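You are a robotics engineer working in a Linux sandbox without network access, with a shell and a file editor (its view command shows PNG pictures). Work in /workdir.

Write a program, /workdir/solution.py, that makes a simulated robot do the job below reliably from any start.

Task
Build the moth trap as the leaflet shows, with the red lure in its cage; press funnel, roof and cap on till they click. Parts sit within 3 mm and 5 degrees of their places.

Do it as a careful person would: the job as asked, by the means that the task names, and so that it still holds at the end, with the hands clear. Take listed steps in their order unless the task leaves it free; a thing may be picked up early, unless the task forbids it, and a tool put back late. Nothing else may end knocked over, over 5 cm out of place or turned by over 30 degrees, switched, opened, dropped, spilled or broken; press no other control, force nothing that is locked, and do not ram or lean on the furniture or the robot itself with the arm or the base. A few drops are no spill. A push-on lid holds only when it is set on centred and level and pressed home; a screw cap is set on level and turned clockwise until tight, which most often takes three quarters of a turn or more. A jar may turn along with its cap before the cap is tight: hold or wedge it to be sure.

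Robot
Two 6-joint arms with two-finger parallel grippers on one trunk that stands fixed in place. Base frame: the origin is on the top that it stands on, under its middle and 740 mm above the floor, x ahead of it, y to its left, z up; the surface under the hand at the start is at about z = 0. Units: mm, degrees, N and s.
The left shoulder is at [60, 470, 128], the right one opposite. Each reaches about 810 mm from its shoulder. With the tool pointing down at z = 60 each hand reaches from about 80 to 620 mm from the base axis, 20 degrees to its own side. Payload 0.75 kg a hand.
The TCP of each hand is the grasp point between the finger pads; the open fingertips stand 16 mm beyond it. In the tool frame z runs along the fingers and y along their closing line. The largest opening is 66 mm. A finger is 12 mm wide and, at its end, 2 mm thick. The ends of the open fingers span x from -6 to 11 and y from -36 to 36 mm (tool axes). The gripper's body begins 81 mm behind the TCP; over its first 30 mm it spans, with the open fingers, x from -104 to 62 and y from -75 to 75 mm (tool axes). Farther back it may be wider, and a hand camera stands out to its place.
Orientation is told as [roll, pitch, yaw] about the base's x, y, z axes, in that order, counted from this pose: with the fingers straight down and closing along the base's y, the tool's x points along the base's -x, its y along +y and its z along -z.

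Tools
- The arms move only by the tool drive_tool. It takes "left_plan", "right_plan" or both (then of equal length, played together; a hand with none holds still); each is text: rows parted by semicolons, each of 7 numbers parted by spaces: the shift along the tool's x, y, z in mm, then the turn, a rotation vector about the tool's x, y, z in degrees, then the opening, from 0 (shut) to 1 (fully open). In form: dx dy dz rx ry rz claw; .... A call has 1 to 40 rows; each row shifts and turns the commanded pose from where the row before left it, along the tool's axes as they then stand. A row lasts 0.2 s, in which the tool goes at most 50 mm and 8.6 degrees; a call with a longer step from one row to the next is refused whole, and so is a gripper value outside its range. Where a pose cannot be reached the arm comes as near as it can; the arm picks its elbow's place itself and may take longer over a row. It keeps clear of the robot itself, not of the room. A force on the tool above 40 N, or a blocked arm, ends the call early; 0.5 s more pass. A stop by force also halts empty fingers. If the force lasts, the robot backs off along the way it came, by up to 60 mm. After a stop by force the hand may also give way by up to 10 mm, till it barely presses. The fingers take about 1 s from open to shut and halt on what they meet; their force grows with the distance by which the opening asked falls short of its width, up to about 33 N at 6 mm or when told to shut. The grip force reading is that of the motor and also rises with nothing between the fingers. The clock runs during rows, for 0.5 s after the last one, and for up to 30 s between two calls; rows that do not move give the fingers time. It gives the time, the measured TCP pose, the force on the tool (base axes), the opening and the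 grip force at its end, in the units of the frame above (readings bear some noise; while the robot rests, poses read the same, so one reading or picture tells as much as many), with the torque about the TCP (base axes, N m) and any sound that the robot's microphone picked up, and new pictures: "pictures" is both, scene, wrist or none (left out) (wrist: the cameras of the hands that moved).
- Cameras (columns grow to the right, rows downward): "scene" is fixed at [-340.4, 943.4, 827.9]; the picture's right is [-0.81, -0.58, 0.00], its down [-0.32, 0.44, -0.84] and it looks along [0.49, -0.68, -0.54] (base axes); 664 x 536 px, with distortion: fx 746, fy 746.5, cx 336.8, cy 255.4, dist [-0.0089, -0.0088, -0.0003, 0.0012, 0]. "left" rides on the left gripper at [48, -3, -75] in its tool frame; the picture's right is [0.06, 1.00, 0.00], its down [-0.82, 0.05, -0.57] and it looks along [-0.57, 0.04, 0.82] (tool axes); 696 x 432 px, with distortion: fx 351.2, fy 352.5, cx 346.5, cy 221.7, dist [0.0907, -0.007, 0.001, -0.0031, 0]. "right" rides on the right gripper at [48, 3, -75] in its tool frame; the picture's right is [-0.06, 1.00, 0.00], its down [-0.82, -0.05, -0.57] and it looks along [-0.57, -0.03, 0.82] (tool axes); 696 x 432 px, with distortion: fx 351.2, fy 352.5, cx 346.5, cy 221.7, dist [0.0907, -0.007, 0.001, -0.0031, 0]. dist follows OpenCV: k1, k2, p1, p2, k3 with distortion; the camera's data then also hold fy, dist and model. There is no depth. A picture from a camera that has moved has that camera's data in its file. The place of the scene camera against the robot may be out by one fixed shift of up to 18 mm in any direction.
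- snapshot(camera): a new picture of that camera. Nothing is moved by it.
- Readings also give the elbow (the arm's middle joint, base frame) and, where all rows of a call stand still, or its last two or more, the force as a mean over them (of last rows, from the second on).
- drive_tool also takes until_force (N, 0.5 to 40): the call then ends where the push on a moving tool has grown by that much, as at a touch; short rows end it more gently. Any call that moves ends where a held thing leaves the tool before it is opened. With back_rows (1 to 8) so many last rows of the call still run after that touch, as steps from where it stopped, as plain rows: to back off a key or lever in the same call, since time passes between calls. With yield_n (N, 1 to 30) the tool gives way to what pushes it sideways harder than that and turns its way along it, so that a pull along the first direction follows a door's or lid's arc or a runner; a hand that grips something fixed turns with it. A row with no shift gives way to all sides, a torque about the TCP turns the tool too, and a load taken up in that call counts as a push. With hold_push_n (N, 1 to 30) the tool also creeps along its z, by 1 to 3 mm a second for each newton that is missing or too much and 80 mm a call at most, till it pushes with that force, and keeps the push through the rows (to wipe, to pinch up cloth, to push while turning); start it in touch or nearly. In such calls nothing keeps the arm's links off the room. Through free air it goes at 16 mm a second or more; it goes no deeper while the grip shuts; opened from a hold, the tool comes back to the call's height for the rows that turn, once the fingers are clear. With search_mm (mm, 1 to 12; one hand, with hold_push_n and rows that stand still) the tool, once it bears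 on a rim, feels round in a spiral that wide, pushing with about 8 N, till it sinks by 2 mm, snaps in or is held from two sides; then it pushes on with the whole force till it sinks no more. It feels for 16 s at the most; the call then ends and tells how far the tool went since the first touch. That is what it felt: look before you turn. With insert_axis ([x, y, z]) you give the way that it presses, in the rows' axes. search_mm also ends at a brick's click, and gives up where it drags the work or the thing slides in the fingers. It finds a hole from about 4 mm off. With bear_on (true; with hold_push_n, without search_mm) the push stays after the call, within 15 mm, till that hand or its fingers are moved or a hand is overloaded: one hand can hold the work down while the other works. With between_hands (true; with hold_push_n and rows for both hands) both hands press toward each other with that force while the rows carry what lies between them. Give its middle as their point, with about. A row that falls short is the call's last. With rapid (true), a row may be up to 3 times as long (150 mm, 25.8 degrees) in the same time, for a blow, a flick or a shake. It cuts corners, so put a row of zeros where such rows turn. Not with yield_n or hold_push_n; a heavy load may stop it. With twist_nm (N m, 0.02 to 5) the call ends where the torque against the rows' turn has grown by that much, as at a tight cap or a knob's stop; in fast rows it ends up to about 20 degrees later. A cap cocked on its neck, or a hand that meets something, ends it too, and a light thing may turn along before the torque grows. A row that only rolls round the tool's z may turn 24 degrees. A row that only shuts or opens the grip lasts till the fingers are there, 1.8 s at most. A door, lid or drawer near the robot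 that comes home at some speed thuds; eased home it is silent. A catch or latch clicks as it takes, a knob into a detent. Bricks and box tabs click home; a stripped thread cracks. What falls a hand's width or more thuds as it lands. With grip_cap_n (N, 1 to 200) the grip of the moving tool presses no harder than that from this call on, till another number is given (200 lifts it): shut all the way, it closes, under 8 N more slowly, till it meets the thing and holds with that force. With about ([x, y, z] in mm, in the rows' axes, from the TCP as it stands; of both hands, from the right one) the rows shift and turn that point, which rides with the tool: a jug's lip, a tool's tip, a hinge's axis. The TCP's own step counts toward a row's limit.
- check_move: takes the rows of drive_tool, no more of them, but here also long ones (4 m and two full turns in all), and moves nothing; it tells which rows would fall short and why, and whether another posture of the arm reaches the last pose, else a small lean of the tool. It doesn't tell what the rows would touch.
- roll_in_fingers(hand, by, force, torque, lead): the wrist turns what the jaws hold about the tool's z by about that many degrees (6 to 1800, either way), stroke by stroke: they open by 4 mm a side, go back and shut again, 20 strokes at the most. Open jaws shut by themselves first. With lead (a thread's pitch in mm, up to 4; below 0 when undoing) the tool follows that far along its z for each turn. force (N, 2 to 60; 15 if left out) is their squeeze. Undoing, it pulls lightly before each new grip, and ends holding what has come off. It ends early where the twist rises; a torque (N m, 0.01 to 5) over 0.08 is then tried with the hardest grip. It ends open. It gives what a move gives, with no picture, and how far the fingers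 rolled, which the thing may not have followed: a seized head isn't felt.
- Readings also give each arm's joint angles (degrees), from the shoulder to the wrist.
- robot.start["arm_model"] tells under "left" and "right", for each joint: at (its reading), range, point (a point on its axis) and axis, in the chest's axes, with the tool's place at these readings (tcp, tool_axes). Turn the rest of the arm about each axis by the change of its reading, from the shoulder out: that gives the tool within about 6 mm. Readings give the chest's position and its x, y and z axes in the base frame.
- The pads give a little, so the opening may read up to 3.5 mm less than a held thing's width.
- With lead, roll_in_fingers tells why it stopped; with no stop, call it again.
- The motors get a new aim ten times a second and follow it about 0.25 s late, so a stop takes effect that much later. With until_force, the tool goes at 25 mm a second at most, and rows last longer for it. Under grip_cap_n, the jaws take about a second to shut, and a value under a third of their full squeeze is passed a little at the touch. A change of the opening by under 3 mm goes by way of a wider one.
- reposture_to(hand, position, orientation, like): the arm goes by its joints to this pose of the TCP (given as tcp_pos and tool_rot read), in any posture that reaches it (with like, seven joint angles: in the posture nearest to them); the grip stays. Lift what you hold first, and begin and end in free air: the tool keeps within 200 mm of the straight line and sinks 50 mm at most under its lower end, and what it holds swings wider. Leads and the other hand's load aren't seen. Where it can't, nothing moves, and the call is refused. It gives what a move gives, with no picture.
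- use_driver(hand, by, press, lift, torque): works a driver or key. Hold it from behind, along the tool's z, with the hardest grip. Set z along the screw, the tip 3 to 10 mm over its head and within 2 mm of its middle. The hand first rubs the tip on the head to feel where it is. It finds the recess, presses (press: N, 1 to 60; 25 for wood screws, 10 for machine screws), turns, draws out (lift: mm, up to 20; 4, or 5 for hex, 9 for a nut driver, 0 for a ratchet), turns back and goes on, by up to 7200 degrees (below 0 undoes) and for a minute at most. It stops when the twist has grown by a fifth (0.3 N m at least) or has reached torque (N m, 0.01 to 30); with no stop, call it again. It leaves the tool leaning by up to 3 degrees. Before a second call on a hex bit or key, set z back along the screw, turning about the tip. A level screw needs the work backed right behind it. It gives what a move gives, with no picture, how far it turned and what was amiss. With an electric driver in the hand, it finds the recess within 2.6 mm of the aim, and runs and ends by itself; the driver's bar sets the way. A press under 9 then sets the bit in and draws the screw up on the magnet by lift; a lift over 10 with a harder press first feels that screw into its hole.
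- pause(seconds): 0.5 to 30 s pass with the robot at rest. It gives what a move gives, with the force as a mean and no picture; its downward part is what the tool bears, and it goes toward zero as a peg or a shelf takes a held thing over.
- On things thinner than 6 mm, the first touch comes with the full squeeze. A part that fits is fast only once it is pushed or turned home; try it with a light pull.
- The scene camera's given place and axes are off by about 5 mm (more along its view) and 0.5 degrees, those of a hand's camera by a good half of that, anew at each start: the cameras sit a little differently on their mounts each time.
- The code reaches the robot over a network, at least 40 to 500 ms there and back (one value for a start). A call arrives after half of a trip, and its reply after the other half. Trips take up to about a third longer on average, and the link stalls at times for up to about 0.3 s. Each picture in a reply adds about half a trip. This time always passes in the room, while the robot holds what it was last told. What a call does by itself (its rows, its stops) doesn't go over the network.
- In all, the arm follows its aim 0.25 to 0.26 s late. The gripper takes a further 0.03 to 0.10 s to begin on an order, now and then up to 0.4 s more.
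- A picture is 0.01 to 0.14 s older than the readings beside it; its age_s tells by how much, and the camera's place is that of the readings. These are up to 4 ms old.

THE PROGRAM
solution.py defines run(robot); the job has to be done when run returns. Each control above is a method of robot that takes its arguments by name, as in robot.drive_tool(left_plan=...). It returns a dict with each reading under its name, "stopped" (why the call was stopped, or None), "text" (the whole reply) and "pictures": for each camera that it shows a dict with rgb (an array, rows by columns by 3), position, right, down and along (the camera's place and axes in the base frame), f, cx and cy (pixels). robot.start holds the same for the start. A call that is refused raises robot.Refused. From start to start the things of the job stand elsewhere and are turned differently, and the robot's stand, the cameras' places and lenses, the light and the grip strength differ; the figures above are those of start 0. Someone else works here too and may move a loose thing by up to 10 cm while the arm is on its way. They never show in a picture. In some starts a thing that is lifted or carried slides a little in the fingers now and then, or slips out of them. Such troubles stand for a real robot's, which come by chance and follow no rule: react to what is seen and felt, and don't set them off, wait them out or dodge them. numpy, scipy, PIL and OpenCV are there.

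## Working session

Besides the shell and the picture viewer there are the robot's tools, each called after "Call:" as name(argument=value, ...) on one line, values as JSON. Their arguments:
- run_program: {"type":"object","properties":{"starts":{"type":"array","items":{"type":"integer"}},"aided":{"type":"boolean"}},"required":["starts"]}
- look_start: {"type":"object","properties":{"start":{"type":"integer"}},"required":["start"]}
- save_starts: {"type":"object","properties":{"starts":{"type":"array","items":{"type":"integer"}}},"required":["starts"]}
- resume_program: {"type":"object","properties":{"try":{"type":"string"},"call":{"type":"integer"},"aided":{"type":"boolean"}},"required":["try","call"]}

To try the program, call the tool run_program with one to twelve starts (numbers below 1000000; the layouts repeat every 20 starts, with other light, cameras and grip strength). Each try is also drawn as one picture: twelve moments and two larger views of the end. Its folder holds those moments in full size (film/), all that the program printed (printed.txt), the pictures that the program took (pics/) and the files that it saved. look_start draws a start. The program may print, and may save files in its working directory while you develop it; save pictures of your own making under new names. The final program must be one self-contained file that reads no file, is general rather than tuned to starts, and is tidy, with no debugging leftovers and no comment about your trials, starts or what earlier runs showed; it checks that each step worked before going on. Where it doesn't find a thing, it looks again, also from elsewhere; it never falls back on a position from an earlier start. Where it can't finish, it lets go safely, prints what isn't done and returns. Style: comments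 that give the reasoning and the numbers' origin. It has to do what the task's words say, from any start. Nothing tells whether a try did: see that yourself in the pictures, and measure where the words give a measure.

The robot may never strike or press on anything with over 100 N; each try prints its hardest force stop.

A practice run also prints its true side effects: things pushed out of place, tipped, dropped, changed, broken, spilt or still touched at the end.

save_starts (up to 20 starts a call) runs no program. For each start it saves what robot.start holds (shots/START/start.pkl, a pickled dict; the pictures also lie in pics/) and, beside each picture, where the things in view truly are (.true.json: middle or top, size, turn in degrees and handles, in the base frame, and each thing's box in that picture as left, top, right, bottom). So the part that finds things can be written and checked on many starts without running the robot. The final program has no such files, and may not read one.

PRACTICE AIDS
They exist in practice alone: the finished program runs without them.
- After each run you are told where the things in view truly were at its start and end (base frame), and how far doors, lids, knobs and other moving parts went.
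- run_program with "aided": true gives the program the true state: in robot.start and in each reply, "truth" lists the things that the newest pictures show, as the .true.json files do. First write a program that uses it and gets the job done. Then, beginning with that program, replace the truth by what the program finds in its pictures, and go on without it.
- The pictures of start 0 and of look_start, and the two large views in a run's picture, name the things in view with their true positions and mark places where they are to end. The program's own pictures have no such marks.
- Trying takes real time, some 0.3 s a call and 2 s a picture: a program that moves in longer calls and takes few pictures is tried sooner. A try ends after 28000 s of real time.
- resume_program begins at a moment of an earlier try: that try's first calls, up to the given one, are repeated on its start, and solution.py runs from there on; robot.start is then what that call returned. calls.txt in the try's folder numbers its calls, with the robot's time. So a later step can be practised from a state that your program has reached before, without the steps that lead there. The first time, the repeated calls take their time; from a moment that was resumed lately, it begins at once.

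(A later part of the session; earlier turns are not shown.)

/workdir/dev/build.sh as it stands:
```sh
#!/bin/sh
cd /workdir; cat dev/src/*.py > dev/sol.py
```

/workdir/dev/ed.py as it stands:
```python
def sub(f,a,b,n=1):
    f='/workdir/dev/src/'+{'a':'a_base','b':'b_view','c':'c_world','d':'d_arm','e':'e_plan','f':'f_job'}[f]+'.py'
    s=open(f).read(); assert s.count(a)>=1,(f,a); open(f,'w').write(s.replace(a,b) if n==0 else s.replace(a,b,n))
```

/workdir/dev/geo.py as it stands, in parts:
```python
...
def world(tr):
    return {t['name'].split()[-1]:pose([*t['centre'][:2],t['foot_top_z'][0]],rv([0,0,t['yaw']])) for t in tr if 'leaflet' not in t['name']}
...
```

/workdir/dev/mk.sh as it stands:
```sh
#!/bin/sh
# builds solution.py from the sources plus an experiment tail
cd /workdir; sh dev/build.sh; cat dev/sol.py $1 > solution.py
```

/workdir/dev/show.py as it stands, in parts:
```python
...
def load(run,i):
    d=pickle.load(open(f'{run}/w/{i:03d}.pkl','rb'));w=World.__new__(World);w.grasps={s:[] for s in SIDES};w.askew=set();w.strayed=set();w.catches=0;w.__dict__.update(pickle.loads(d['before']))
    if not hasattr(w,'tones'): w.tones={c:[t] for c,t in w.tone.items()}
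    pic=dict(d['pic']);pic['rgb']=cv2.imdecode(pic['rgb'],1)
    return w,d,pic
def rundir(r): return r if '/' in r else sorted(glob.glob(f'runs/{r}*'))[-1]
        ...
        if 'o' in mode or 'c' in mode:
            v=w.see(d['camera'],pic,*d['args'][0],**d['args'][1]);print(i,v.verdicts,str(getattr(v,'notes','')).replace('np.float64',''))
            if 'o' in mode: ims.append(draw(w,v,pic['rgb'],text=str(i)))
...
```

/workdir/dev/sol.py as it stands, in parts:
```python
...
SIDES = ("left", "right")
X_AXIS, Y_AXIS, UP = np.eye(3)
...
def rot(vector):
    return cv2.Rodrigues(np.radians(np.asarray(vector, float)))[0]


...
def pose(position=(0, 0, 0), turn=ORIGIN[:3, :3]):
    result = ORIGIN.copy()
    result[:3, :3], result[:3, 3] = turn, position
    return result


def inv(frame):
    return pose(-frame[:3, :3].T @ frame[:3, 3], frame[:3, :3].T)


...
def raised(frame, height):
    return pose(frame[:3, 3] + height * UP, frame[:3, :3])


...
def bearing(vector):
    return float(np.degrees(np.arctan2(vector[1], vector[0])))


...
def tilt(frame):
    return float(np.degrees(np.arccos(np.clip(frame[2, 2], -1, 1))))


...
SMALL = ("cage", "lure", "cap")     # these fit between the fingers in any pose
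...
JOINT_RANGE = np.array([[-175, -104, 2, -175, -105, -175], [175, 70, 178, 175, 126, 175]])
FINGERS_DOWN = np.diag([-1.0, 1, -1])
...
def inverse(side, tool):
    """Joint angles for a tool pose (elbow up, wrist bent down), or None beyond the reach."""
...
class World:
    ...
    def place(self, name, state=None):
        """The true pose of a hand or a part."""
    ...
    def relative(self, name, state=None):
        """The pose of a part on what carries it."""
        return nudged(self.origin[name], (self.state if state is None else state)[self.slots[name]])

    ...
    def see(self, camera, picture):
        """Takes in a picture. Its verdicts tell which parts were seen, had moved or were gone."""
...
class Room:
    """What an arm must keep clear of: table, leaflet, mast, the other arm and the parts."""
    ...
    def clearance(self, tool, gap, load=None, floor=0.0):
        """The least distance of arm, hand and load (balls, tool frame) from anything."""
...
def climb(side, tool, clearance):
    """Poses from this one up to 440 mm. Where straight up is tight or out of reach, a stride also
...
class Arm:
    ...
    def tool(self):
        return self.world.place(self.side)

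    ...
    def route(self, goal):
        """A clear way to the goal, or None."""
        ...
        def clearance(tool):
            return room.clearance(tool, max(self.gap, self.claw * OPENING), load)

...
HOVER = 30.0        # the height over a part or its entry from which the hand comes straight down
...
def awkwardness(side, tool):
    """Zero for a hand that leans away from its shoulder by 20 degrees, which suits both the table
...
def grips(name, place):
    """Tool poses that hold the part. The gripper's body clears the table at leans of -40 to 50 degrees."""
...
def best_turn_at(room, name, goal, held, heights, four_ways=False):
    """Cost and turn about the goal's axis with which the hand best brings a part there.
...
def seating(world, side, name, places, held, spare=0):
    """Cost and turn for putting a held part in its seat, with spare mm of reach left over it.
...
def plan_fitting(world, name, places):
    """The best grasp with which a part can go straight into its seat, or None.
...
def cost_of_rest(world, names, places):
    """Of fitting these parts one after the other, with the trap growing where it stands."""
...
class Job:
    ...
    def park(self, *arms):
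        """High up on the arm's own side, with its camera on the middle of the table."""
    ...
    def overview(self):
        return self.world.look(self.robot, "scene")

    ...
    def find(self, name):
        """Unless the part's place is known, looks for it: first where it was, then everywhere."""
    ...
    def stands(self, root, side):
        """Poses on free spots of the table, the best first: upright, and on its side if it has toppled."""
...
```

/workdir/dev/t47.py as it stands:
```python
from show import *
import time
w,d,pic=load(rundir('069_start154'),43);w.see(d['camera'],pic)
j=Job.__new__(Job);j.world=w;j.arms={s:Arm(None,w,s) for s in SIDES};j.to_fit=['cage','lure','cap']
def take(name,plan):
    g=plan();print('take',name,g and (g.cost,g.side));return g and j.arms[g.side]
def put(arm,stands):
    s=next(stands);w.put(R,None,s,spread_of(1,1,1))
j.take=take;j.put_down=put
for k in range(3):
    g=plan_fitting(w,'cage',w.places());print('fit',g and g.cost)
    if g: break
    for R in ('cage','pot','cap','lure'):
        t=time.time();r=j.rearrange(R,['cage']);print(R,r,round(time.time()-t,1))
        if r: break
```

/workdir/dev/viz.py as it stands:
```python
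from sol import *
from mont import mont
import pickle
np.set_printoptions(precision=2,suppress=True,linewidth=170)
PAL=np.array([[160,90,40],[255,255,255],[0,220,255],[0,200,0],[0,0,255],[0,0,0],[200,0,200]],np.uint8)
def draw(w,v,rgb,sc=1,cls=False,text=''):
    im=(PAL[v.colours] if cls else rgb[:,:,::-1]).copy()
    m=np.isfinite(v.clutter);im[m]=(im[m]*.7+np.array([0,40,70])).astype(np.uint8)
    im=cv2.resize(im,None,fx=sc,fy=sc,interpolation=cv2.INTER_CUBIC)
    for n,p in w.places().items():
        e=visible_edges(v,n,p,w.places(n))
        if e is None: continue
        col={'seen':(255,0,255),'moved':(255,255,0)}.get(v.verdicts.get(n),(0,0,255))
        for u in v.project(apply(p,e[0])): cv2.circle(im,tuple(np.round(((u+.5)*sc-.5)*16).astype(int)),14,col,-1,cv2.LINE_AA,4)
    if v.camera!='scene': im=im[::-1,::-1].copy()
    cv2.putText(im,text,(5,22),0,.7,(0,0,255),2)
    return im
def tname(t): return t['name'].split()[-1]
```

```bash
cd /workdir; python dev/show.py 070_start165 "[52,53]" 2 1 ro; cat > dev/t48.py <<'EOF'
from show import *
w,d,pic=load(rundir('070_start165'),52);w.see(d['camera'],pic);print(w.place('cage')[:3,3],tilt(w.place('cage')),w.askew)
for i in (47,48):
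    w,d,pic=load(rundir('070_start166'),i);print(w.joints['right'],inverse('right',w.read['right']),inverse('right',w.place('right')))
EOF
python dev/t48.py; grep -E "^c14[0-9] " runs/070_start166/moves.txt
```

```text
52 {'pot': 'seen', 'funnel': 'seen', 'roof': 'seen', 'cap': 'seen', 'cage': 'moved', 'lure': 'hidden'} [('pot', (0.3), (0.89), (0.0), (0.71), (12.9)), ('pot', 'near', (0.73), (7.1)), ('funnel', (0.32), (0.99), (0.01), (0.8), (16.9)), ('funnel', 'near', (0.82), (5.8)), ('roof', (1.0), (0.98), (0.01), (1.0), (16.2)), ('cap', (0.96), (0.99), (0.04), (1.0), (1.3)), ('cage', 0.0, 0.0, 1.0, 0, None), ('cage', (0.45), (0.88), (0.0), (0.83), (1.7))]
53 {'pot': 'seen', 'funnel': 'hidden', 'roof': 'hidden', 'cap': 'hidden', 'cage': 'gone', 'lure': 'seen'} [('pot', (0.11), (0.9), (0.02), (0.61), (128.3)), ('pot', 'near', (0.51), (19.1)), ('cage', (1.0), (0.0), (0.0), 0, None), ('lure', (1.0), (0.97), (0.0), (1.0), (10.6))]
[214.79 311.73  11.23] 84.00001900256815 set()
[  67.7   27.3   81.1 -164.7   20.9  165.8] [  67.67   27.21   81.29 -164.8    20.94  165.93] [  66.9    27.17   81.28 -164.04   22.69  164.03]
[  66.4   27.3   81.3 -175.3   17.   175. ] [  66.31   27.13   81.45 -175.85   17.    175.55] [  65.43   27.1    81.49 -175.43   18.77  173.93]
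c141 t254 r 40 [  -7.1 -127.8  223.1] at [362.2 111.9 333.6] [ 155.7  -81.3 -113.2] F [1.2 1.5 1.3] g 29.1 32.8  
c142 t257 r 9 [-37.1  22.1 -53.6] at [333.  146.  281.2] [ 169.1  -87.9 -106.8] F [ 0.1 -1.3  1.7] g 29.1 33.4  
c144 t261 l 16 [  85.8 -130.1   31.6] at [246.8 167.8 325.2] [  1.6 -40.6 -15.5] F [-0.7  2.1 -1.8] g 65.9 0.1  
c146 t268 l 32 [111.6   8.2 -16.1] at [340.3 252.7 312.1] [  0.8 -35.4 -84.6] F [ 3.3 -0.7  1.8] g 65.9 0.1  
c148 t270 r 8 [  6.5  -0.5 -10.9] at [334.9 145.9 266.4] [-17.6 -88.3  82.7] F [ 1.4  3.  -0.5] g 29.1 32.6  
```

View /workdir/dev/v/a.png

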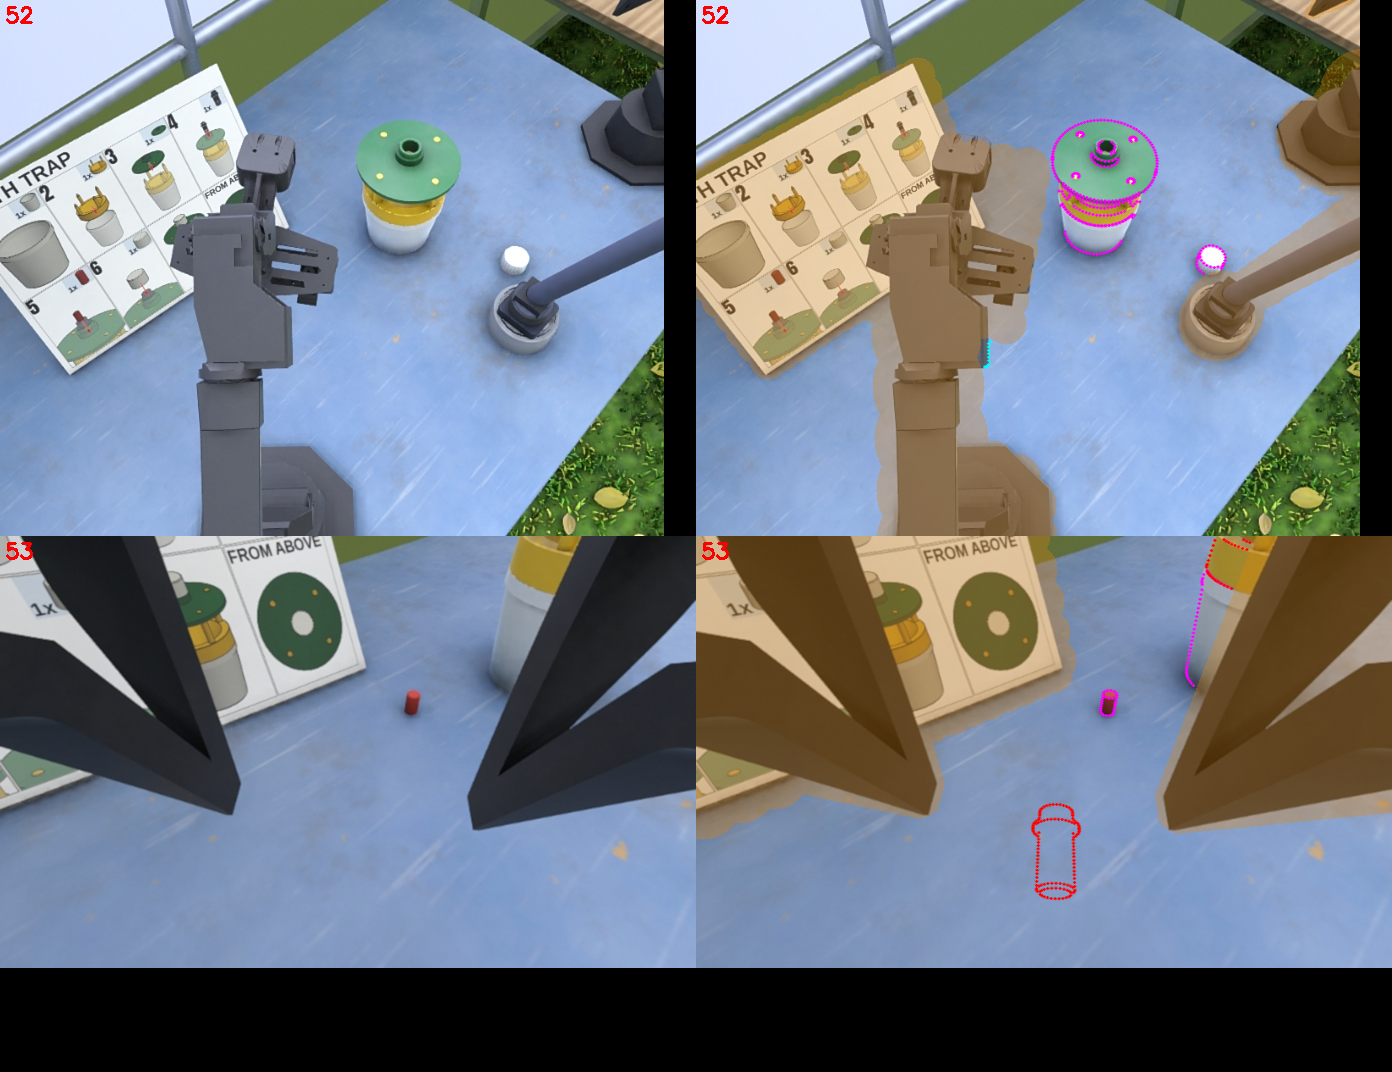

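```bash
cd /workdir; cat > dev/t48.py <<'EOF'
from show import *
w,d,pic=load(rundir('070_start171'),75);w.see(d['camera'],pic);pl=w.place('lure');print(pl[:3,3],pl[:3,2])
places=w.places();rest={n:p for n,p in places.items() if n!='lure'}
for t in grips('lure',pl):
    print(round(bearing(-t[:3,0])),round(tilt(t@pose(turn=FINGERS_DOWN))),[(s[0],round(awkwardness(s,t),1),[round(float(min(Room(w,s,r,alone=True).clearance(raised(t,h),31,floor=-15) for h in (0,30,60))),0) for r in (rest,{})]) for s in SIDES])
EOF
python dev/t48.py | sed 's/np.float64//g'; python dev/show.py 070_start171 "[74,75]" 2 1 o >/dev/null
```

```text
[ 99.6  -33.29   6.45] [ 0.96  0.28 -0.  ]
16 40 [('l', 4.6, [-54.0, 16.0]), ('r', 4.8, [-54.0, 16.0])]
16 30 [('l', 4.0, [-47.0, 16.0]), ('r', 4.1, [-47.0, 16.0])]
16 20 [('l', 3.5, [-43.0, 16.0]), ('r', 3.4, [-43.0, 16.0])]
16 10 [('l', 3.1, [-32.0, 16.0]), ('r', 2.8, [-32.0, 16.0])]
16 0 [('l', 3.0, [-25.0, 16.0]), ('r', 2.3, [-25.0, 16.0])]
16 10 [('l', 3.0, [-22.0, -2.0]), ('r', 2.1, [-22.0, -2.0])]
16 20 [('l', 3.3, [-21.0, -21.0]), ('r', 2.2, [-21.0, -21.0])]
16 30 [('l', 3.7, [-40.0, -40.0]), ('r', 2.5, [-40.0, -40.0])]
16 40 [('l', 4.2, [-60.0, -60.0]), ('r', 3.1, [-60.0, -60.0])]
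16 50 [('l', 4.8, [-62.0, -62.0]), ('r', 3.7, [-62.0, -62.0])]
-164 40 [('l', 4.7, [-61.0, -61.0]), ('r', 4.5, [-61.0, -61.0])]
-164 30 [('l', 4.0, [-53.0, -53.0]), ('r', 4.0, [-53.0, -53.0])]
-164 20 [('l', 3.4, [-39.0, -39.0]), ('r', 3.6, [-39.0, -39.0])]
-164 10 [('l', 2.9, [-41.0, -41.0]), ('r', 3.3, [-41.0, -41.0])]
-164 0 [('l', 2.6, [-18.0, -18.0]), ('r', 3.3, [-18.0, -18.0])]
-164 10 [('l', 2.5, [-28.0, 3.0]), ('r', 3.4, [-28.0, 3.0])]
-164 20 [('l', 2.6, [-44.0, 16.0]), ('r', 3.7, [-44.0, 16.0])]
-164 30 [('l', 3.0, [-44.0, 16.0]), ('r', 4.2, [-44.0, 16.0])]
-164 40 [('l', 3.5, [-52.0, 16.0]), ('r', 4.7, [-52.0, 16.0])]
-164 50 [('l', 4.1, [-51.0, 16.0]), ('r', 5.2, [-51.0, 16.0])]
```

View /workdir/dev/v/a.png

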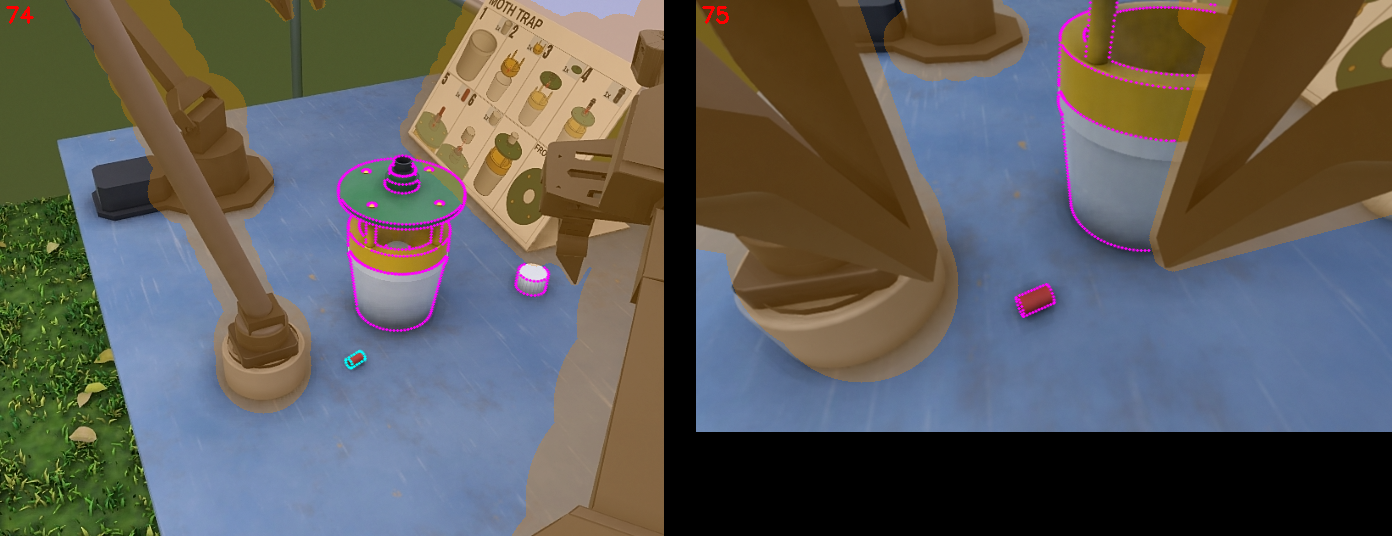

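```bash
cd /workdir/dev; python - <<'EOF'
from ed import sub
# 171: more spots
sub('f','''        for stand in islice(stands, 4 if tilt(places[root]) < 45 else 18):
            after = {part: stand @ inv(places[root]) @ places[part] for part in joined}
            options.append((cost_of_rest(world, to_fit, {**places, **after}), stand))
''','''        for stand in islice(stands, 40):    # the first few that are of any use are compared
            after = {part: stand @ inv(places[root]) @ places[part] for part in joined}
            cost = cost_of_rest(world, to_fit, {**places, **after})
            options += [(cost, stand)] if cost < np.inf else []
            if len(options) == (4 if tilt(places[root]) < 45 else 18):
                break
''')
# 165: no second overview
sub('f','''    def find(self, name):
        """Unless the part's place is known, looks for it: first where it was, then everywhere."""''','''    def find(self, name, from_afar=True):
        """Unless the part's place is known, looks for it: with the scene camera if from_afar,
        then with the hands, first where it was and then everywhere."""''')
sub('f','''        self.park()
        self.overview()
''','''        self.park()
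        if from_afar:
            self.overview()
''')
sub('f','''        for turn in (0, 35, -35, 70, -70):
            self.find(name)
''','''        for turn in (0, 35, -35, 70, -70):
            self.find(name, from_afar=not turn)     # from afar, a dark edge of an arm may pass for it again
''')
# 166: roll limit, lying stands for a part held crosswise
sub('d','''    Elbow and wrist must keep well off their straight postures, at 11 and 0 degrees.
    """
    return (joints is not None and joints[2] > 17 + 4 * spare and joints[4] > 3 * spare
            and (joints > JOINT_RANGE[0] + spare).all() and (joints < JOINT_RANGE[1] - spare).all())
''','''    Elbow and wrist must keep well off their straight postures, at 11 and 0 degrees. The straighter
    the wrist, the farther its two rolling joints swing for a small turn of the tool.
    """
    if joints is None or joints[2] < 17 + 4 * spare or joints[4] < 3 * spare:
        return False
    roll = 1 + 2 / np.tan(np.radians(min(joints[4], 90)))
    spare = spare * np.array([1, 1, 1, roll, 1, roll])
    return (joints > JOINT_RANGE[0] + spare).all() and (joints < JOINT_RANGE[1] - spare).all()
''')
sub('f','''        if tilt(place) > 45 and root in SMALL:
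''','''        crosswise = world.parent[root] in SIDES and tilt(world.relative(root)) < 120    # it was taken lying
        if root in SMALL and (crosswise or tilt(place) > 45):
''')
EOF
cd /workdir; sh dev/mk.sh dev/xdrop3.py; sed -e "s/'069_start154'),43/'070_start171'),75/; s/\['cage','lure','cap'\]/['lure','cap']/; s/('cage','pot','cap','lure')/('lure','pot','cap')/; s/'cage'/'lure'/g" dev/t47.py > dev/t49.py; python dev/t49.py; python dev/t47.py; cat > dev/t48.py <<'EOF'
from show import *
w,d,pic=load(rundir('070_start166'),40);w.see(d['camera'],pic)
g=plan_fitting(w,'cage',w.places());print(g and (g.cost,g.side,tilt(g.tool@pose(turn=FINGERS_DOWN))))
w,d,pic=load(rundir('070_start166'),50);w.see(d['camera'],pic)
j=Job.__new__(Job);j.world=w;j.arms={s:Arm(None,w,s) for s in SIDES};j.to_fit=['cage','lure','cap']
room=Room(w,'right',alone=True)
for k,stand in enumerate(j.stands('cage','right')):
    cost,turn=best_turn_at(room,'cage',stand,w.relative('cage'),(0,HOVER))
    if cost<15: break
print(k,cost,stand[:3,3]);p=j.arms['right'].route(raised(stand@pose(turn=rot(turn*UP))@inv(w.relative('cage')),HOVER));print(p and len(p))
for t in p[::4]: print(t[:3,3],inverse('right',t))
EOF
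python dev/t48.py
```

```text
fit None
lure False 0.2
   rearrange roof inf 7.9 [ 360. -160.   -0.] [0. 0. 1.]
take roof (np.float64(0.6652559055702439), 'right')
pot True 2.2
fit 7.851505883478134
fit None
cage False 0.1
   rearrange roof inf 40 [220. -80.  -0.] [0. 0. 1.]
take roof (0.3528552265463955, 'right')
pot True 0.8
fit None
   rearrange cage 40 2.6 [260. 200.  -0.] [0. 0. 1.]
take cage None
   rearrange cage 40 2.6 [200. 200.  -0.] [0. 0. 1.]
take cage None
   rearrange cage 40 6.1 [278.64 181.36  11.23] [-0.7  0.7  0.1]
take cage (8.550480988132499, 'left')
cage True 5.5
fit 6.069732778120988
(np.float64(7.345214065296384), 'right', 10.000000000000012)
1 1.9060597398028918 [ 233.65 -200.     11.23]
NoneTraceback (most recent call last):
  File "/workdir/dev/t48.py", line 11, in <module>
    for t in p[::4]: print(t[:3,3],inverse('right',t))
             ~^^^^^
TypeError: 'NoneType' object is not subscriptable
```

```bash
cd /workdir/dev; python - <<'EOF'
from ed import sub
sub('d','''    the wrist, the farther its two rolling joints swing for a small turn of the tool.
''','''    the wrist, the farther its two rolling joints swing as the tool is trimmed at work.
''')
sub('d','''    roll = 1 + 2 / np.tan(np.radians(min(joints[4], 90)))
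    spare = spare * np.array([1, 1, 1, roll, 1, roll])
''','''    spare = spare + 4 * (spare - 2) / np.tan(np.radians(min(joints[4], 90))) * np.array([0, 0, 0, 1, 0, 1])
''')
EOF
cd /workdir; sh dev/mk.sh dev/xdrop3.py; cat > dev/t48.py <<'EOF'
from show import *
def js(w,side,held,spare):
    c,turn=seating(w,side,'cage',w.places(),held,spare)
    print(c,turn)
    if turn is not None:
        for h in (16,40,70): print(inverse(side,raised(w.place('roof')@pose(turn=rot(turn*UP))@inv(held),h)))
w,d,pic=load(rundir('070_start166'),40);w.see(d['camera'],pic)
g=plan_fitting(w,'cage',w.places());print(g and (g.cost,g.side,tilt(g.tool@pose(turn=FINGERS_DOWN))))
js(w,g.side,inv(g.tool)@w.place('cage'),10)
for i in (44,47):
    w,d,pic=load(rundir('070_start166'),i);w.see(d['camera'],pic);print(w.relative('cage')[:3,2]);js(w,'right',w.relative('cage'),0)
w,d,pic=load(rundir('070_start166'),50);w.see(d['camera'],pic)
j=Job.__new__(Job);j.world=w;j.arms={s:Arm(None,w,s) for s in SIDES};j.to_fit=['cage','lure','cap']
room=Room(w,'right',alone=True)
for k,stand in enumerate(j.stands('cage','right')):
    cost,turn=best_turn_at(room,'cage',stand,w.relative('cage'),(0,HOVER))
    if cost<15: break
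print(k,cost,stand[:3,3]);p=j.arms['right'].route(raised(stand@pose(turn=rot(turn*UP))@inv(w.relative('cage')),HOVER));print(p and len(p))
for t in (p or [])[::6]: print(t[:3,3],inverse('right',t))
EOF
python dev/t48.py
```

```text
(np.float64(7.345214065296384), 'right', 10.000000000000012)
6.179571766645215 344.9042596784368
[  60.44   31.82   84.07  151.1    33.4  -154.14]
[  60.44   29.89   82.43  148.19   30.31 -150.71]
[  60.44   27.85   79.81  143.33   26.45 -145.19]
[-1.   -0.01  0.08]
6.209179165818425 344.2989088448288
[  60.47   31.94   83.84  151.27   33.59 -154.83]
[  60.47   30.01   82.2   148.4    30.5  -151.45]
[  60.47   27.97   79.57  143.61   26.63 -146.  ]
[-1.   -0.02 -0.04]
5.6627494297185414 333.8279341314825
[  60.46   29.77   81.95  140.04   24.53 -144.72]
[  60.46   28.14   79.84  134.09   21.8  -138.25]
[  60.46   26.51   76.61  123.82   18.72 -127.31]
1 1.9060597398028918 [ 233.65 -200.     11.23]
47
[330.28 145.92 291.44] [  67.33   25.63   79.93 -167.21   15.76  165.96]
[361.98 117.19 391.03] [  65.67   21.07   72.09 -133.92   13.33  136.65]
[449.54  -7.65 446.06] [ 60.68  14.12  72.74 -98.25  34.88 113.86]
[ 472.31 -128.31  409.74] [ 55.68   7.18  73.38 -62.57  56.43  91.07]
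[ 405.58 -187.63  352.49] [ 50.69   0.24  74.03 -26.9   77.98  68.27]
[ 279.5  -202.02  352.38] [45.7  -6.71 74.67  8.77 99.53 45.48]
[ 279.5  -202.02  252.38] [ 45.7  -10.77  98.56   8.79  79.93  42.47]
[ 279.5  -202.02  132.38] [ 45.7   -7.07 118.09  10.33  57.01  38.35]
```

Call:
run_program(starts=[165,166,171,174,175,176,177,178,179,180,181,182], aided=true)

```text
start 165: the program ran to its end; ended at 808 s after 382 calls; force stops 0; side effects: none; picture: runs/071_start165/film.png
truly, at the start (base frame, mm): trap pot middle [194.0, 127.0, 53.0], turned 70.0 degrees; lure cage middle [432.0, -29.0, 27.0], turned -79.0 degrees; moth lure middle [314.0, 143.0, 11.0], turned 113.0 degrees; trap funnel middle [258.0, 355.0, 44.0], turned 166.0 degrees; trap roof middle [321.0, -245.0, 20.0], turned 94.0 degrees; trap cap middle [73.0, -84.0, 13.0], turned 130.0 degrees; trap leaflet middle [513.0, 324.0, 133.0], turned -96.0 degrees
truly, at the end (base frame, mm): trap pot middle [261.0, -7.0, 53.0], turned 74.0 degrees; trap funnel middle [261.0, -7.0, 141.0], turned 130.0 degrees; trap roof middle [261.0, -7.0, 195.0], turned 130.0 degrees; trap cap middle [261.0, -7.0, 220.0], turned 110.0 degrees; trap leaflet middle [513.0, 324.0, 133.0], turned -96.0 degrees
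[c382] The trap is built.

start 166: the program ran to its end; ended at 597 s after 339 calls; force stops 0; side effects: none; picture: runs/071_start166/film.png
truly, at the start (base frame, mm): trap pot middle [349.0, 143.0, 53.0], turned -110.0 degrees; lure cage middle [198.0, 143.0, 27.0], turned 45.0 degrees; moth lure middle [16.0, 117.0, 11.0], turned 51.0 degrees; trap funnel middle [272.0, 391.0, 44.0], turned 127.0 degrees; trap roof middle [259.0, -247.0, 20.0], turned -27.0 degrees; trap cap middle [205.0, -32.0, 13.0], turned -6.0 degrees; trap leaflet middle [567.0, 374.0, 133.0], turned -90.0 degrees
truly, at the end (base frame, mm): trap pot middle [349.0, 145.0, 53.0], turned -111.0 degrees; trap funnel middle [349.0, 145.0, 141.0], turned 95.0 degrees; trap roof middle [349.0, 145.0, 195.0], turned 5.0 degrees; trap cap middle [349.0, 145.0, 220.0], turned 39.0 degrees
[c339] The trap is built.

start 171: the program ran to its end; ended at 720 s after 341 calls; force stops 0; side effects: none; picture: runs/071_start171/film.png
truly, at the start (base frame, mm): trap pot middle [204.0, 45.0, 53.0], turned 180.0 degrees; lure cage middle [287.0, -85.0, 27.0], turned -91.0 degrees; moth lure middle [162.0, 188.0, 11.0], turned -169.0 degrees; trap funnel middle [175.0, 284.0, 44.0], turned 85.0 degrees; trap roof middle [161.0, -214.0, 20.0], turned -166.0 degrees; trap cap middle [403.0, 11.0, 13.0], turned -79.0 degrees; trap leaflet middle [551.0, 287.0, 133.0], turned -93.0 degrees
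truly, at the end (base frame, mm): trap pot middle [376.0, -64.0, 53.0], turned 162.0 degrees; trap funnel middle [376.0, -64.0, 141.0], turned 53.0 degrees; trap roof middle [376.0, -64.0, 195.0], turned 143.0 degrees; trap cap middle [376.0, -64.0, 220.0], turned -41.0 degrees; trap leaflet middle [551.0, 287.0, 133.0], turned -93.0 degrees
[c160] ! c160 t338 None pop right [196.4, 44.2, 250.0] 28.3
[c341] The trap is built.

start 174: the program ran to its end; ended at 585 s after 304 calls; force stops 0; side effects: none; picture: runs/071_start174/film.png
truly, at the start (base frame, mm): trap pot middle [213.0, -8.0, 53.0], turned -167.0 degrees; lure cage middle [207.0, 105.0, 27.0], turned -20.0 degrees; moth lure middle [430.0, 189.0, 11.0], turned -90.0 degrees; trap funnel middle [254.0, 293.0, 44.0], turned -69.0 degrees; trap roof middle [412.0, -234.0, 20.0], turned 135.0 degrees; trap cap middle [392.0, -77.0, 13.0], turned 143.0 degrees; trap leaflet middle [559.0, 378.0, 133.0], turned -87.0 degrees
truly, at the end (base frame, mm): trap pot middle [219.0, -97.0, 53.0], turned -169.0 degrees; lure cage middle [219.0, -96.0, 202.0], turned 63.0 degrees; trap funnel middle [219.0, -97.0, 141.0], turned -100.0 degrees; trap roof middle [219.0, -97.0, 195.0], turned 169.0 degrees; trap cap middle [343.0, -77.0, 13.0], turned 163.0 degrees
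[c304] Trouble: the right arm finds no clear way.
[c304] Trouble: the right arm finds no clear way.
[c304] Not done: cap not fitted.

start 175: the program ran to its end; ended at 490 s after 285 calls; force stops 0; side effects: none; picture: runs/071_start175/film.png
truly, at the start (base frame, mm): trap pot middle [190.0, 52.0, 53.0], turned 102.0 degrees; lure cage middle [376.0, 24.0, 27.0], turned 104.0 degrees; moth lure middle [211.0, 195.0, 11.0], turned -57.0 degrees; trap funnel middle [334.0, 350.0, 44.0], turned 50.0 degrees; trap roof middle [239.0, -159.0, 20.0], turned -127.0 degrees; trap cap middle [412.0, 92.0, 13.0], turned 134.0 degrees; trap leaflet middle [560.0, 327.0, 133.0], turned -89.0 degrees
truly, at the end (base frame, mm): trap pot middle [192.0, 52.0, 53.0], turned 99.0 degrees; trap funnel middle [192.0, 52.0, 141.0], turned -14.0 degrees; trap roof middle [192.0, 52.0, 195.0], turned -104.0 degrees; trap cap middle [192.0, 52.0, 220.0], turned -137.0 degrees; trap leaflet middle [560.0, 327.0, 133.0], turned -89.0 degrees
[c285] The trap is built.

start 176: the program ran to its end; ended at 635 s after 336 calls; force stops 0; side effects: none; picture: runs/071_start176/film.png
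truly, at the start (base frame, mm): trap pot middle [408.0, 75.0, 53.0], turned -97.0 degrees; lure cage middle [226.0, 118.0, 27.0], turned -87.0 degrees; moth lure middle [263.0, 52.0, 11.0], turned 91.0 degrees; trap funnel middle [300.0, 385.0, 44.0], turned 143.0 degrees; trap roof middle [302.0, -245.0, 20.0], turned -55.0 degrees; trap cap middle [472.0, -143.0, 13.0], turned -73.0 degrees; trap leaflet middle [650.0, 322.0, 133.0], turned -87.0 degrees
truly, at the end (base frame, mm): trap pot middle [334.0, -17.0, 53.0], turned -127.0 degrees; trap funnel middle [334.0, -17.0, 141.0], turned 66.0 degrees; trap roof middle [334.0, -17.0, 195.0], turned -24.0 degrees; trap cap middle [334.0, -17.0, 220.0], turned -131.0 degrees
[c336] The trap is built.

start 177: the program ran to its end; ended at 1305 s after 500 calls; force stops 0; side effects: trap cap is still touched; picture: runs/071_start177/film.png
truly, at the start (base frame, mm): trap pot middle [150.0, 60.0, 53.0], turned -176.0 degrees; lure cage middle [271.0, -23.0, 27.0], turned 166.0 degrees; moth lure middle [255.0, 254.0, 11.0], turned 102.0 degrees; trap funnel middle [139.0, 253.0, 44.0], turned 116.0 degrees; trap roof middle [41.0, -272.0, 20.0], turned -138.0 degrees; trap cap middle [241.0, -94.0, 13.0], turned 70.0 degrees; trap leaflet middle [395.0, 307.0, 133.0], turned -94.0 degrees
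truly, at the end (base frame, mm): trap pot middle [370.0, -76.0, 53.0], turned 140.0 degrees; lure cage middle [369.0, -76.0, 202.0], turned -114.0 degrees; trap funnel middle [370.0, -76.0, 141.0], turned 89.0 degrees; trap roof middle [370.0, -76.0, 195.0], turned -91.0 degrees; trap cap middle [73.0, -3.0, 24.0], turned 78.0 degrees; trap leaflet middle [395.0, 307.0, 133.0], turned -94.0 degrees
[c476] Trouble: there is no good view of the cap.
[c499] Trouble: there is no good view of the cap.
[c500] Not done: cap not fitted.

start 178: the program ran to its end; ended at 1619 s after 491 calls; force stops 0; side effects: trap cage on the floor; picture: runs/071_start178/film.png
truly, at the start (base frame, mm): trap pot middle [286.0, 30.0, 53.0], turned 7.0 degrees; lure cage middle [96.0, 273.0, 27.0], turned -82.0 degrees; moth lure middle [126.0, 348.0, 11.0], turned 72.0 degrees; trap funnel middle [308.0, 298.0, 44.0], turned -150.0 degrees; trap roof middle [260.0, -232.0, 20.0], turned -40.0 degrees; trap cap middle [227.0, 158.0, 13.0], turned 31.0 degrees; trap leaflet middle [553.0, 322.0, 133.0], turned -91.0 degrees
truly, at the end (base frame, mm): trap pot middle [284.0, 26.0, 53.0], turned 7.0 degrees; moth lure middle [126.0, 348.0, 11.0], turned 72.0 degrees; trap funnel middle [284.0, 26.0, 141.0], turned -169.0 degrees; trap roof middle [284.0, 26.0, 195.0], turned 11.0 degrees; trap cap middle [242.0, 172.0, 13.0], turned 40.0 degrees; trap leaflet middle [553.0, 322.0, 133.0], turned -91.0 degrees
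[c490] Giving up: the cage is nowhere to be seen.
[c491] Not done: cage, lure, cap not fitted.

start 179: the program ran to its end; ended at 579 s after 315 calls; force stops 0; side effects: none; picture: runs/071_start179/film.png
truly, at the start (base frame, mm): trap pot middle [327.0, 105.0, 53.0], turned -1.0 degrees; lure cage middle [267.0, -13.0, 27.0], turned -159.0 degrees; moth lure middle [283.0, -61.0, 11.0], turned 58.0 degrees; trap funnel middle [342.0, 357.0, 44.0], turned 48.0 degrees; trap roof middle [500.0, -311.0, 20.0], turned -85.0 degrees; trap cap middle [183.0, -119.0, 13.0], turned -76.0 degrees; trap leaflet middle [600.0, 301.0, 133.0], turned -94.0 degrees
truly, at the end (base frame, mm): trap pot middle [441.0, -59.0, 53.0], turned -14.0 degrees; trap funnel middle [441.0, -59.0, 141.0], turned -10.0 degrees; trap roof middle [441.0, -59.0, 195.0], turned -10.0 degrees; trap cap middle [441.0, -59.0, 220.0], turned -77.0 degrees
[c315] The trap is built.

start 180: the program ran to its end; ended at 655 s after 335 calls; force stops 0; side effects: none; picture: runs/071_start180/film.png
truly, at the start (base frame, mm): trap pot middle [210.0, 71.0, 53.0], turned -122.0 degrees; lure cage middle [157.0, 288.0, 27.0], turned 98.0 degrees; moth lure middle [345.0, 164.0, 11.0], turned 8.0 degrees; trap funnel middle [290.0, 325.0, 44.0], turned 136.0 degrees; trap roof middle [273.0, -186.0, 20.0], turned 178.0 degrees; trap cap middle [348.0, 66.0, 13.0], turned -53.0 degrees; trap leaflet middle [559.0, 236.0, 133.0], turned -89.0 degrees
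truly, at the end (base frame, mm): trap pot middle [176.0, -69.0, 53.0], turned -124.0 degrees; trap funnel middle [176.0, -69.0, 141.0], turned 76.0 degrees; trap roof middle [176.0, -69.0, 195.0], turned 166.0 degrees; trap cap middle [176.0, -69.0, 220.0], turned -36.0 degrees
[c335] The trap is built.

start 181: the program ran to its end; ended at 775 s after 427 calls; force stops 0; side effects: none; picture: runs/071_start181/film.png
truly, at the start (base frame, mm): trap pot middle [518.0, -6.0, 53.0], turned -81.0 degrees; lure cage middle [225.0, 157.0, 27.0], turned -89.0 degrees; moth lure middle [323.0, 185.0, 11.0], turned -119.0 degrees; trap funnel middle [272.0, 343.0, 44.0], turned -162.0 degrees; trap roof middle [306.0, -197.0, 20.0], turned 4.0 degrees; trap cap middle [389.0, 133.0, 13.0], turned -95.0 degrees; trap leaflet middle [617.0, 421.0, 133.0], turned -90.0 degrees
truly, at the end (base frame, mm): trap pot middle [441.0, -47.0, 53.0], turned -70.0 degrees; trap funnel middle [441.0, -47.0, 141.0], turned 137.0 degrees; trap roof middle [441.0, -47.0, 195.0], turned 47.0 degrees; trap cap middle [441.0, -47.0, 220.0], turned -55.0 degrees
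[c427] The trap is built.

start 182: the program ran to its end; ended at 2006 s after 565 calls; force stops 0; side effects: trap lure on the floor; picture: runs/071_start182/film.png
truly, at the start (base frame, mm): trap pot middle [421.0, 92.0, 53.0], turned 33.0 degrees; lure cage middle [413.0, -73.0, 27.0], turned -41.0 degrees; moth lure middle [296.0, 67.0, 11.0], turned 29.0 degrees; trap funnel middle [327.0, 373.0, 44.0], turned 115.0 degrees; trap roof middle [199.0, -170.0, 20.0], turned -24.0 degrees; trap cap middle [232.0, 114.0, 13.0], turned 112.0 degrees; trap leaflet middle [633.0, 366.0, 133.0], turned -92.0 degrees
truly, at the end (base frame, mm): trap pot middle [161.0, 5.0, 53.0], turned 21.0 degrees; lure cage middle [161.0, 5.0, 202.0], turned -110.0 degrees; trap funnel middle [161.0, 5.0, 141.0], turned 70.0 degrees; trap roof middle [161.0, 5.0, 195.0], turned -20.0 degrees; trap cap middle [232.0, 114.0, 13.0], turned 112.0 degrees
[c565] Giving up: the lure is nowhere to be seen.
[c565] Not done: lure, cap not fitted.
```

```bash
cd /workdir; tail -32 runs/071_start174/log.txt | cut -c1-150 | head -24; tail -3 runs/071_start174/moves.txt; echo == 171; grep -B8 -A8 "None pop" runs/071_start171/log.txt | cut -c1-140; echo == 177; awk '/DROP cap/{f=1} f' runs/071_start177/log.txt | cut -c1-140 | head -12
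```

```text
  #83 c278 t519 scene pot:s(1,-1,-0) funnel:s(1,-1,-0) roof:s(1,-1,-0) cap:m(2,-1,-0) cage:s(1,-2,-0)
   plan cap (np.float64(6.3), 'right', 40, 0, 66.0)
  #84 c281 t531 right funnel:s(1,-1,-0) cap:s(0,-1,-0)
   settle 1 [-0.4 -0.   1.6  0.  -0.1 -0. ] -0.9
  #85 c284 t534 right funnel:s(1,-1,-0) cap:s(0,-1,-0)
  #86 c287 t544 right roof:s(1,-1,-0) cap:s(1,-1,-0)
   plan cap (np.float64(6.6), 'left', 50, 0, 66.0)
  #87 c291 t559 left funnel:s(1,-1,-0) roof:s(1,-1,0) cap:s(0,-3,-0)
   settle 3 [ 0.1 -0.2  3.1 -0.2 -0.5 -0.1] -1.0
  #88 c296 t566 left cap:s(0,-3,-0)
   settle 3 [ 2.1 -2.6  7.4 -0.9 -0.8 -0.1] -1.5
  #89 c303 t579 right pot:s(1,-1,-0) funnel:s(1,-1,-0) cap:s(1,-2,-0)
   plan cap (np.float64(8.5), 'right', 10, 0, 66.0)
Trouble: the right arm finds no clear way.
STEP cap
   plan cap (np.float64(8.6), 'right', 40, 0, 66.0)
Trouble: the right arm finds no clear way.
STEP cap
   plan cap (np.float64(9.2), 'left', 50, 0, 66.0)
Trouble: the left arm finds no clear way.
STEP cap
   plan cap (np.float64(9.3), 'right', 50, 0, 66.0)
Trouble: the right arm finds no clear way.
STEP cap
c301 t574 l 2 [-1.5  1.2 -6.8] at [338.5 -73.5   9.3] [   2.   -47.1 -144.2] F [ 4.7 -4.8  2.8] g 65.6 0.0  
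c302 t579 r 21 [  95.3  195.9 -155. ] at [ 344.8 -167.5  202.1] [  0.5 -11.4  88.3] F [-2.8 -2.4 -2.1] g 66.1 0.0  
c304 t585 r 21 [-205.6 -119.6  114. ] at [ 188.9 -328.8  336.8] [  0.1 -20.6  54.5] F [1.8 0.3 1.7] g 66.1 0.1  
== 171
   doubt 0.42 [ 46.6   0.7   1.4  -3.6 -86.    4.6]
   settle 0 [ 0.8 -0.3 -0.1 -0.   0.1 -0.1] 0.9
  #54 c150 t324 right cage:s(1,3,1)
  #55 c151 t324 left roof:s(1,3,0) cage:s(1,3,0)
   doubt 0.58 [ 46.7   0.8   1.3  -3.9 -86.    5.1]
   settle 0 [-0.1 -0.1  0.2 -0.1 -0.2  0.2] -1.2
   aim 7 0.64 -0.1
   dip 5.5 5.4 [0.2 2.4] 0.6 
! c160 t338 None pop right [196.4, 44.2, 250.0] 28.3
  #56 c165 t344 left roof:s(1,3,0) cage:s(1,3,-1)
   seated seen [-0.8 -0.5 -0.3 -0.5  1.1  0. ]
  #57 c167 t349 left roof:s(1,3,0) cap:s(2,4,-0) cage:s(1,3,-0)
   mend funnel right 70
  #58 c170 t359 right funnel:s(1,3,-0) roof:s(1,3,0)
   settle 0 [ 1.5 -1.   0.1  0.2 -0.3 -0.1] 0.8
  ! c173 t366 None snap right [196.5, -19.1, 145.0] 0.1
   press 0 [-0.5  1.5  3.1  0.5  0.5  0.1] [-0.3, 0.3, 5.5] snap
== 177
DROP cap 16 30 [223. -28. 287.] pot [158. 103.]
Trouble: the cap slipped out of the fingers.
  #86 c294 t599 right roof:s(8,-1,-0)
STEP cap
  #87 c296 t605 scene pot:s(9,-1,-0) funnel:s(9,-1,-0) roof:s(9,-1,-0) cap:g(151,-24,-11) cage:s(9,-1,-1)
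  #88 c298 t614 left funnel:s(9,-1,-0) roof:s(9,-1,-0) cap:g(151,-24,-11)
  #89 c300 t622 left pot:s(9,-1,-0) funnel:s(9,-1,-0) roof:s(9,-1,-0) cap:g(151,-24,-11) cage:s(9,-1,-1)
  #90 c302 t627 left roof:s(9,-1,-0) cage:s(9,-1,-1)
  #91 c304 t633 left pot:s(8,-1,-0) funnel:s(8,-1,-0) roof:s(8,-1,-0) cap:g(151,-24,-11)
  #92 c306 t639 left roof:s(8,-1,-0) cage:s(9,-1,-1)
  #93 c308 t644 left pot:s(8,-1,-0) funnel:s(8,-1,-0) roof:s(8,-1,-0) cage:t(8,-1,-1)
  #94 c311 t656 right funnel:s(8,-1,-0) roof:s(8,-1,-0) cap:m(7,-1,-3) cage:s(9,-1,-1)
```

```bash
cd /workdir; grep -E "^c(28[89]|29[0-9]|30[0-4]) " runs/071_start174/moves.txt; cat > dev/t48.py <<'EOF'
from show import *
w,d,pic=load(rundir('071_start174'),89);w.see(d['camera'],pic)
a=Arm(None,w,'left');print(a.tool[:3,3],inverse('left',a.tool),w.joints['left'])
room=Room(w,'left');cl=lambda t:room.clearance(t,66)
print(cl(a.tool),Room(w,'left',alone=True).clearance(a.tool,66))
for h in (10,30,60): print(h,inverse('left',raised(a.tool,h)),cl(raised(a.tool,h)))
for t in climb('left',a.tool,cl): print(t[:3,3],inverse('left',t),cl(t))
EOF
python dev/t48.py
```

```text
c288 t549 r 15 [ -88.6 -157.5   58.4] at [ 185.3 -330.6  339.3] [  0.1 -21.6  54.7] F [0.4 0.8 2.2] g 66.1 0.0  
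c289 t558 l 40 [-141.1 -426.6 -108.2] at [338.5 -71.1  81.1] [   2.   -45.6 -135.7] F [-4.4  4.7 -0.6] g 65.6 0.0  
c290 t559 l 2 [ -0.6  -5.7 -13.2] at [339.  -77.3  68.5] [   3.8  -46.8 -137.9] F [-1.6  1.5  0.9] g 65.6 0.0  
c292 t562 l 5 [  0.7   4.7 -32.4] at [337.2 -75.6  37.7] [   2.7  -46.9 -137.4] F [ 0.3 -0.1  1.2] g 65.6 0.1  
c293 t563 l 2 [ 2.4 -1.5 16. ] at [337.5 -75.4  35.3] [   2.5  -47.1 -137. ] F [ 3.2 -1.8 -1.1] g 65.6 0.1  
c294 t564 l 3 [ 1.1 -0.   4.4] at [339.2 -75.1  38.2] [   2.9  -47.3 -137.1] F [ 5.4 -4.7 -2.3] g 65.6 0.1  
c295 t566 l 2 [0.6 0.4 1.1] at [339.6 -75.3  41.2] [   3.   -47.3 -137. ] F [ 5.2 -7.3 -1. ] g 65.6 0.0  
c297 t569 l 5 [  0.2  -1.2 -33.2] at [342.2 -78.6  24.1] [   4.1  -47.2 -145.5] F [-4.3  3.7  0.4] g 65.6 0.1  
c298 t570 l 2 [-1.8  2.5 -1. ] at [338.2 -74.    9.6] [   1.5  -47.2 -143.4] F [ 6.2 -6.6 -0.8] g 65.7 0.2  
c299 t571 l 3 [ 1.5 -1.7 -1.5] at [341.9 -78.   22.1] [   3.6  -47.  -145. ] F [-5.1  4.4  0.8] g 65.6 0.0  
c300 t573 l 2 [-2.   1.2  2.5] at [338.4 -73.8   9.9] [   1.4  -47.1 -143.4] F [ 5.8 -5.4 -1.5] g 65.6 0.1  
c301 t574 l 2 [-1.5  1.2 -6.8] at [338.5 -73.5   9.3] [   2.   -47.1 -144.2] F [ 4.7 -4.8  2.8] g 65.6 0.0  
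c302 t579 r 21 [  95.3  195.9 -155. ] at [ 344.8 -167.5  202.1] [  0.5 -11.4  88.3] F [-2.8 -2.4 -2.1] g 66.1 0.0  
c304 t585 r 21 [-205.6 -119.6  114. ] at [ 188.9 -328.8  336.8] [  0.1 -20.6  54.5] F [1.8 0.3 1.7] g 66.1 0.1  
[344.54 -74.21  18.23] [ 47.97  68.03  29.18  50.06  86.38 -95.36] [ 49.   68.8  28.1  47.1  87.  -98.6]
-inf -inf
10 [ 47.97  67.32  28.69  50.01  87.15 -94.44] 8.142311937745497
30 [ 47.97  66.26  26.98  49.94  88.93 -92.31] 10.994727779709255
60 [ 47.97  66.05  21.66  49.99  92.49 -88.08] -inf
[344.54 -74.21  18.23] [ 47.97  68.03  29.18  50.06  86.38 -95.36] -inf
[344.54 -74.21  38.23] [  47.7    61.65   38.77   51.95   81.67 -101.94] 9.54897655972221
[344.54 -74.21  58.23] [ 47.7   60.33  37.52  51.68  83.26 -99.9 ] 20.806328717309036
[344.54 -74.21  78.23] [ 47.7   59.35  35.6   51.45  85.06 -97.62] 34.37374504969969
[344.54 -74.21  98.23] [ 47.7   58.8   32.86  51.27  87.11 -95.04] 34.47322992030041
[337.59 -60.92 118.23] [  47.03   48.9    48.96   53.48   80.98 -104.29] 28.30694735629072
[330.64 -47.63 138.23] [  46.32   41.63   59.67   56.12   76.97 -111.71] 29.434391080787044
[330.64 -47.63 158.23] [  46.03   38.71   62.29   58.46   75.01 -115.92] 29.514276750694286
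[330.64 -47.63 178.23] [  46.03   37.91   59.85   57.76   76.72 -113.08] 27.33861788779233
[323.69 -34.33 198.23] [  45.55   33.81   63.19   57.61   77.52 -112.68] 27.773340615626317
[323.69 -34.33 218.23] [  45.55   33.37   60.12   57.01   79.42 -109.66] 27.783482029596534
[323.69 -34.33 238.23] [  45.55   33.22   56.55   56.49   81.46 -106.51] 28.454949479075626
[323.69 -34.33 258.23] [  45.55   33.43   52.36   56.05   83.67 -103.18] 31.892773098287215
[316.74 -21.04 278.23] [  45.06   29.92   54.49   56.01   84.85 -102.3 ] 35.84179201657558
[316.74 -21.04 298.23] [ 45.06  30.7   49.32  55.76  87.32 -98.66] 29.100079729873528
[316.74 -21.04 318.23] [ 45.06  32.11  42.99  55.67  90.08 -94.6 ] 28.56979248251846
[316.74 -21.04 338.23] [ 45.06  34.6   34.62  55.82  93.4  -89.73] 33.21720655990105
[316.74 -21.04 358.23] [ 44.74  32.97  34.86  57.22  91.32 -92.42] 37.08378765578244
[316.74 -21.04 378.23] [ 44.43  31.66  34.66  58.74  89.34 -95.  ] 48.058553648466464
[316.74 -21.04 398.23] [ 44.14  30.68  33.99  60.34  87.44 -97.48] 64.48796130341792
[316.74 -21.04 418.23] [ 43.87  30.05  32.79  62.02  85.63 -99.83] 83.5075423312168
[316.74 -21.04 438.23] [  43.62   29.84   30.96   63.74   83.92 -101.99] 90.93488245824446
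[316.74 -21.04 458.23] [  43.41   30.15   28.26   65.47   82.34 -103.85] 101.07075219303697
```

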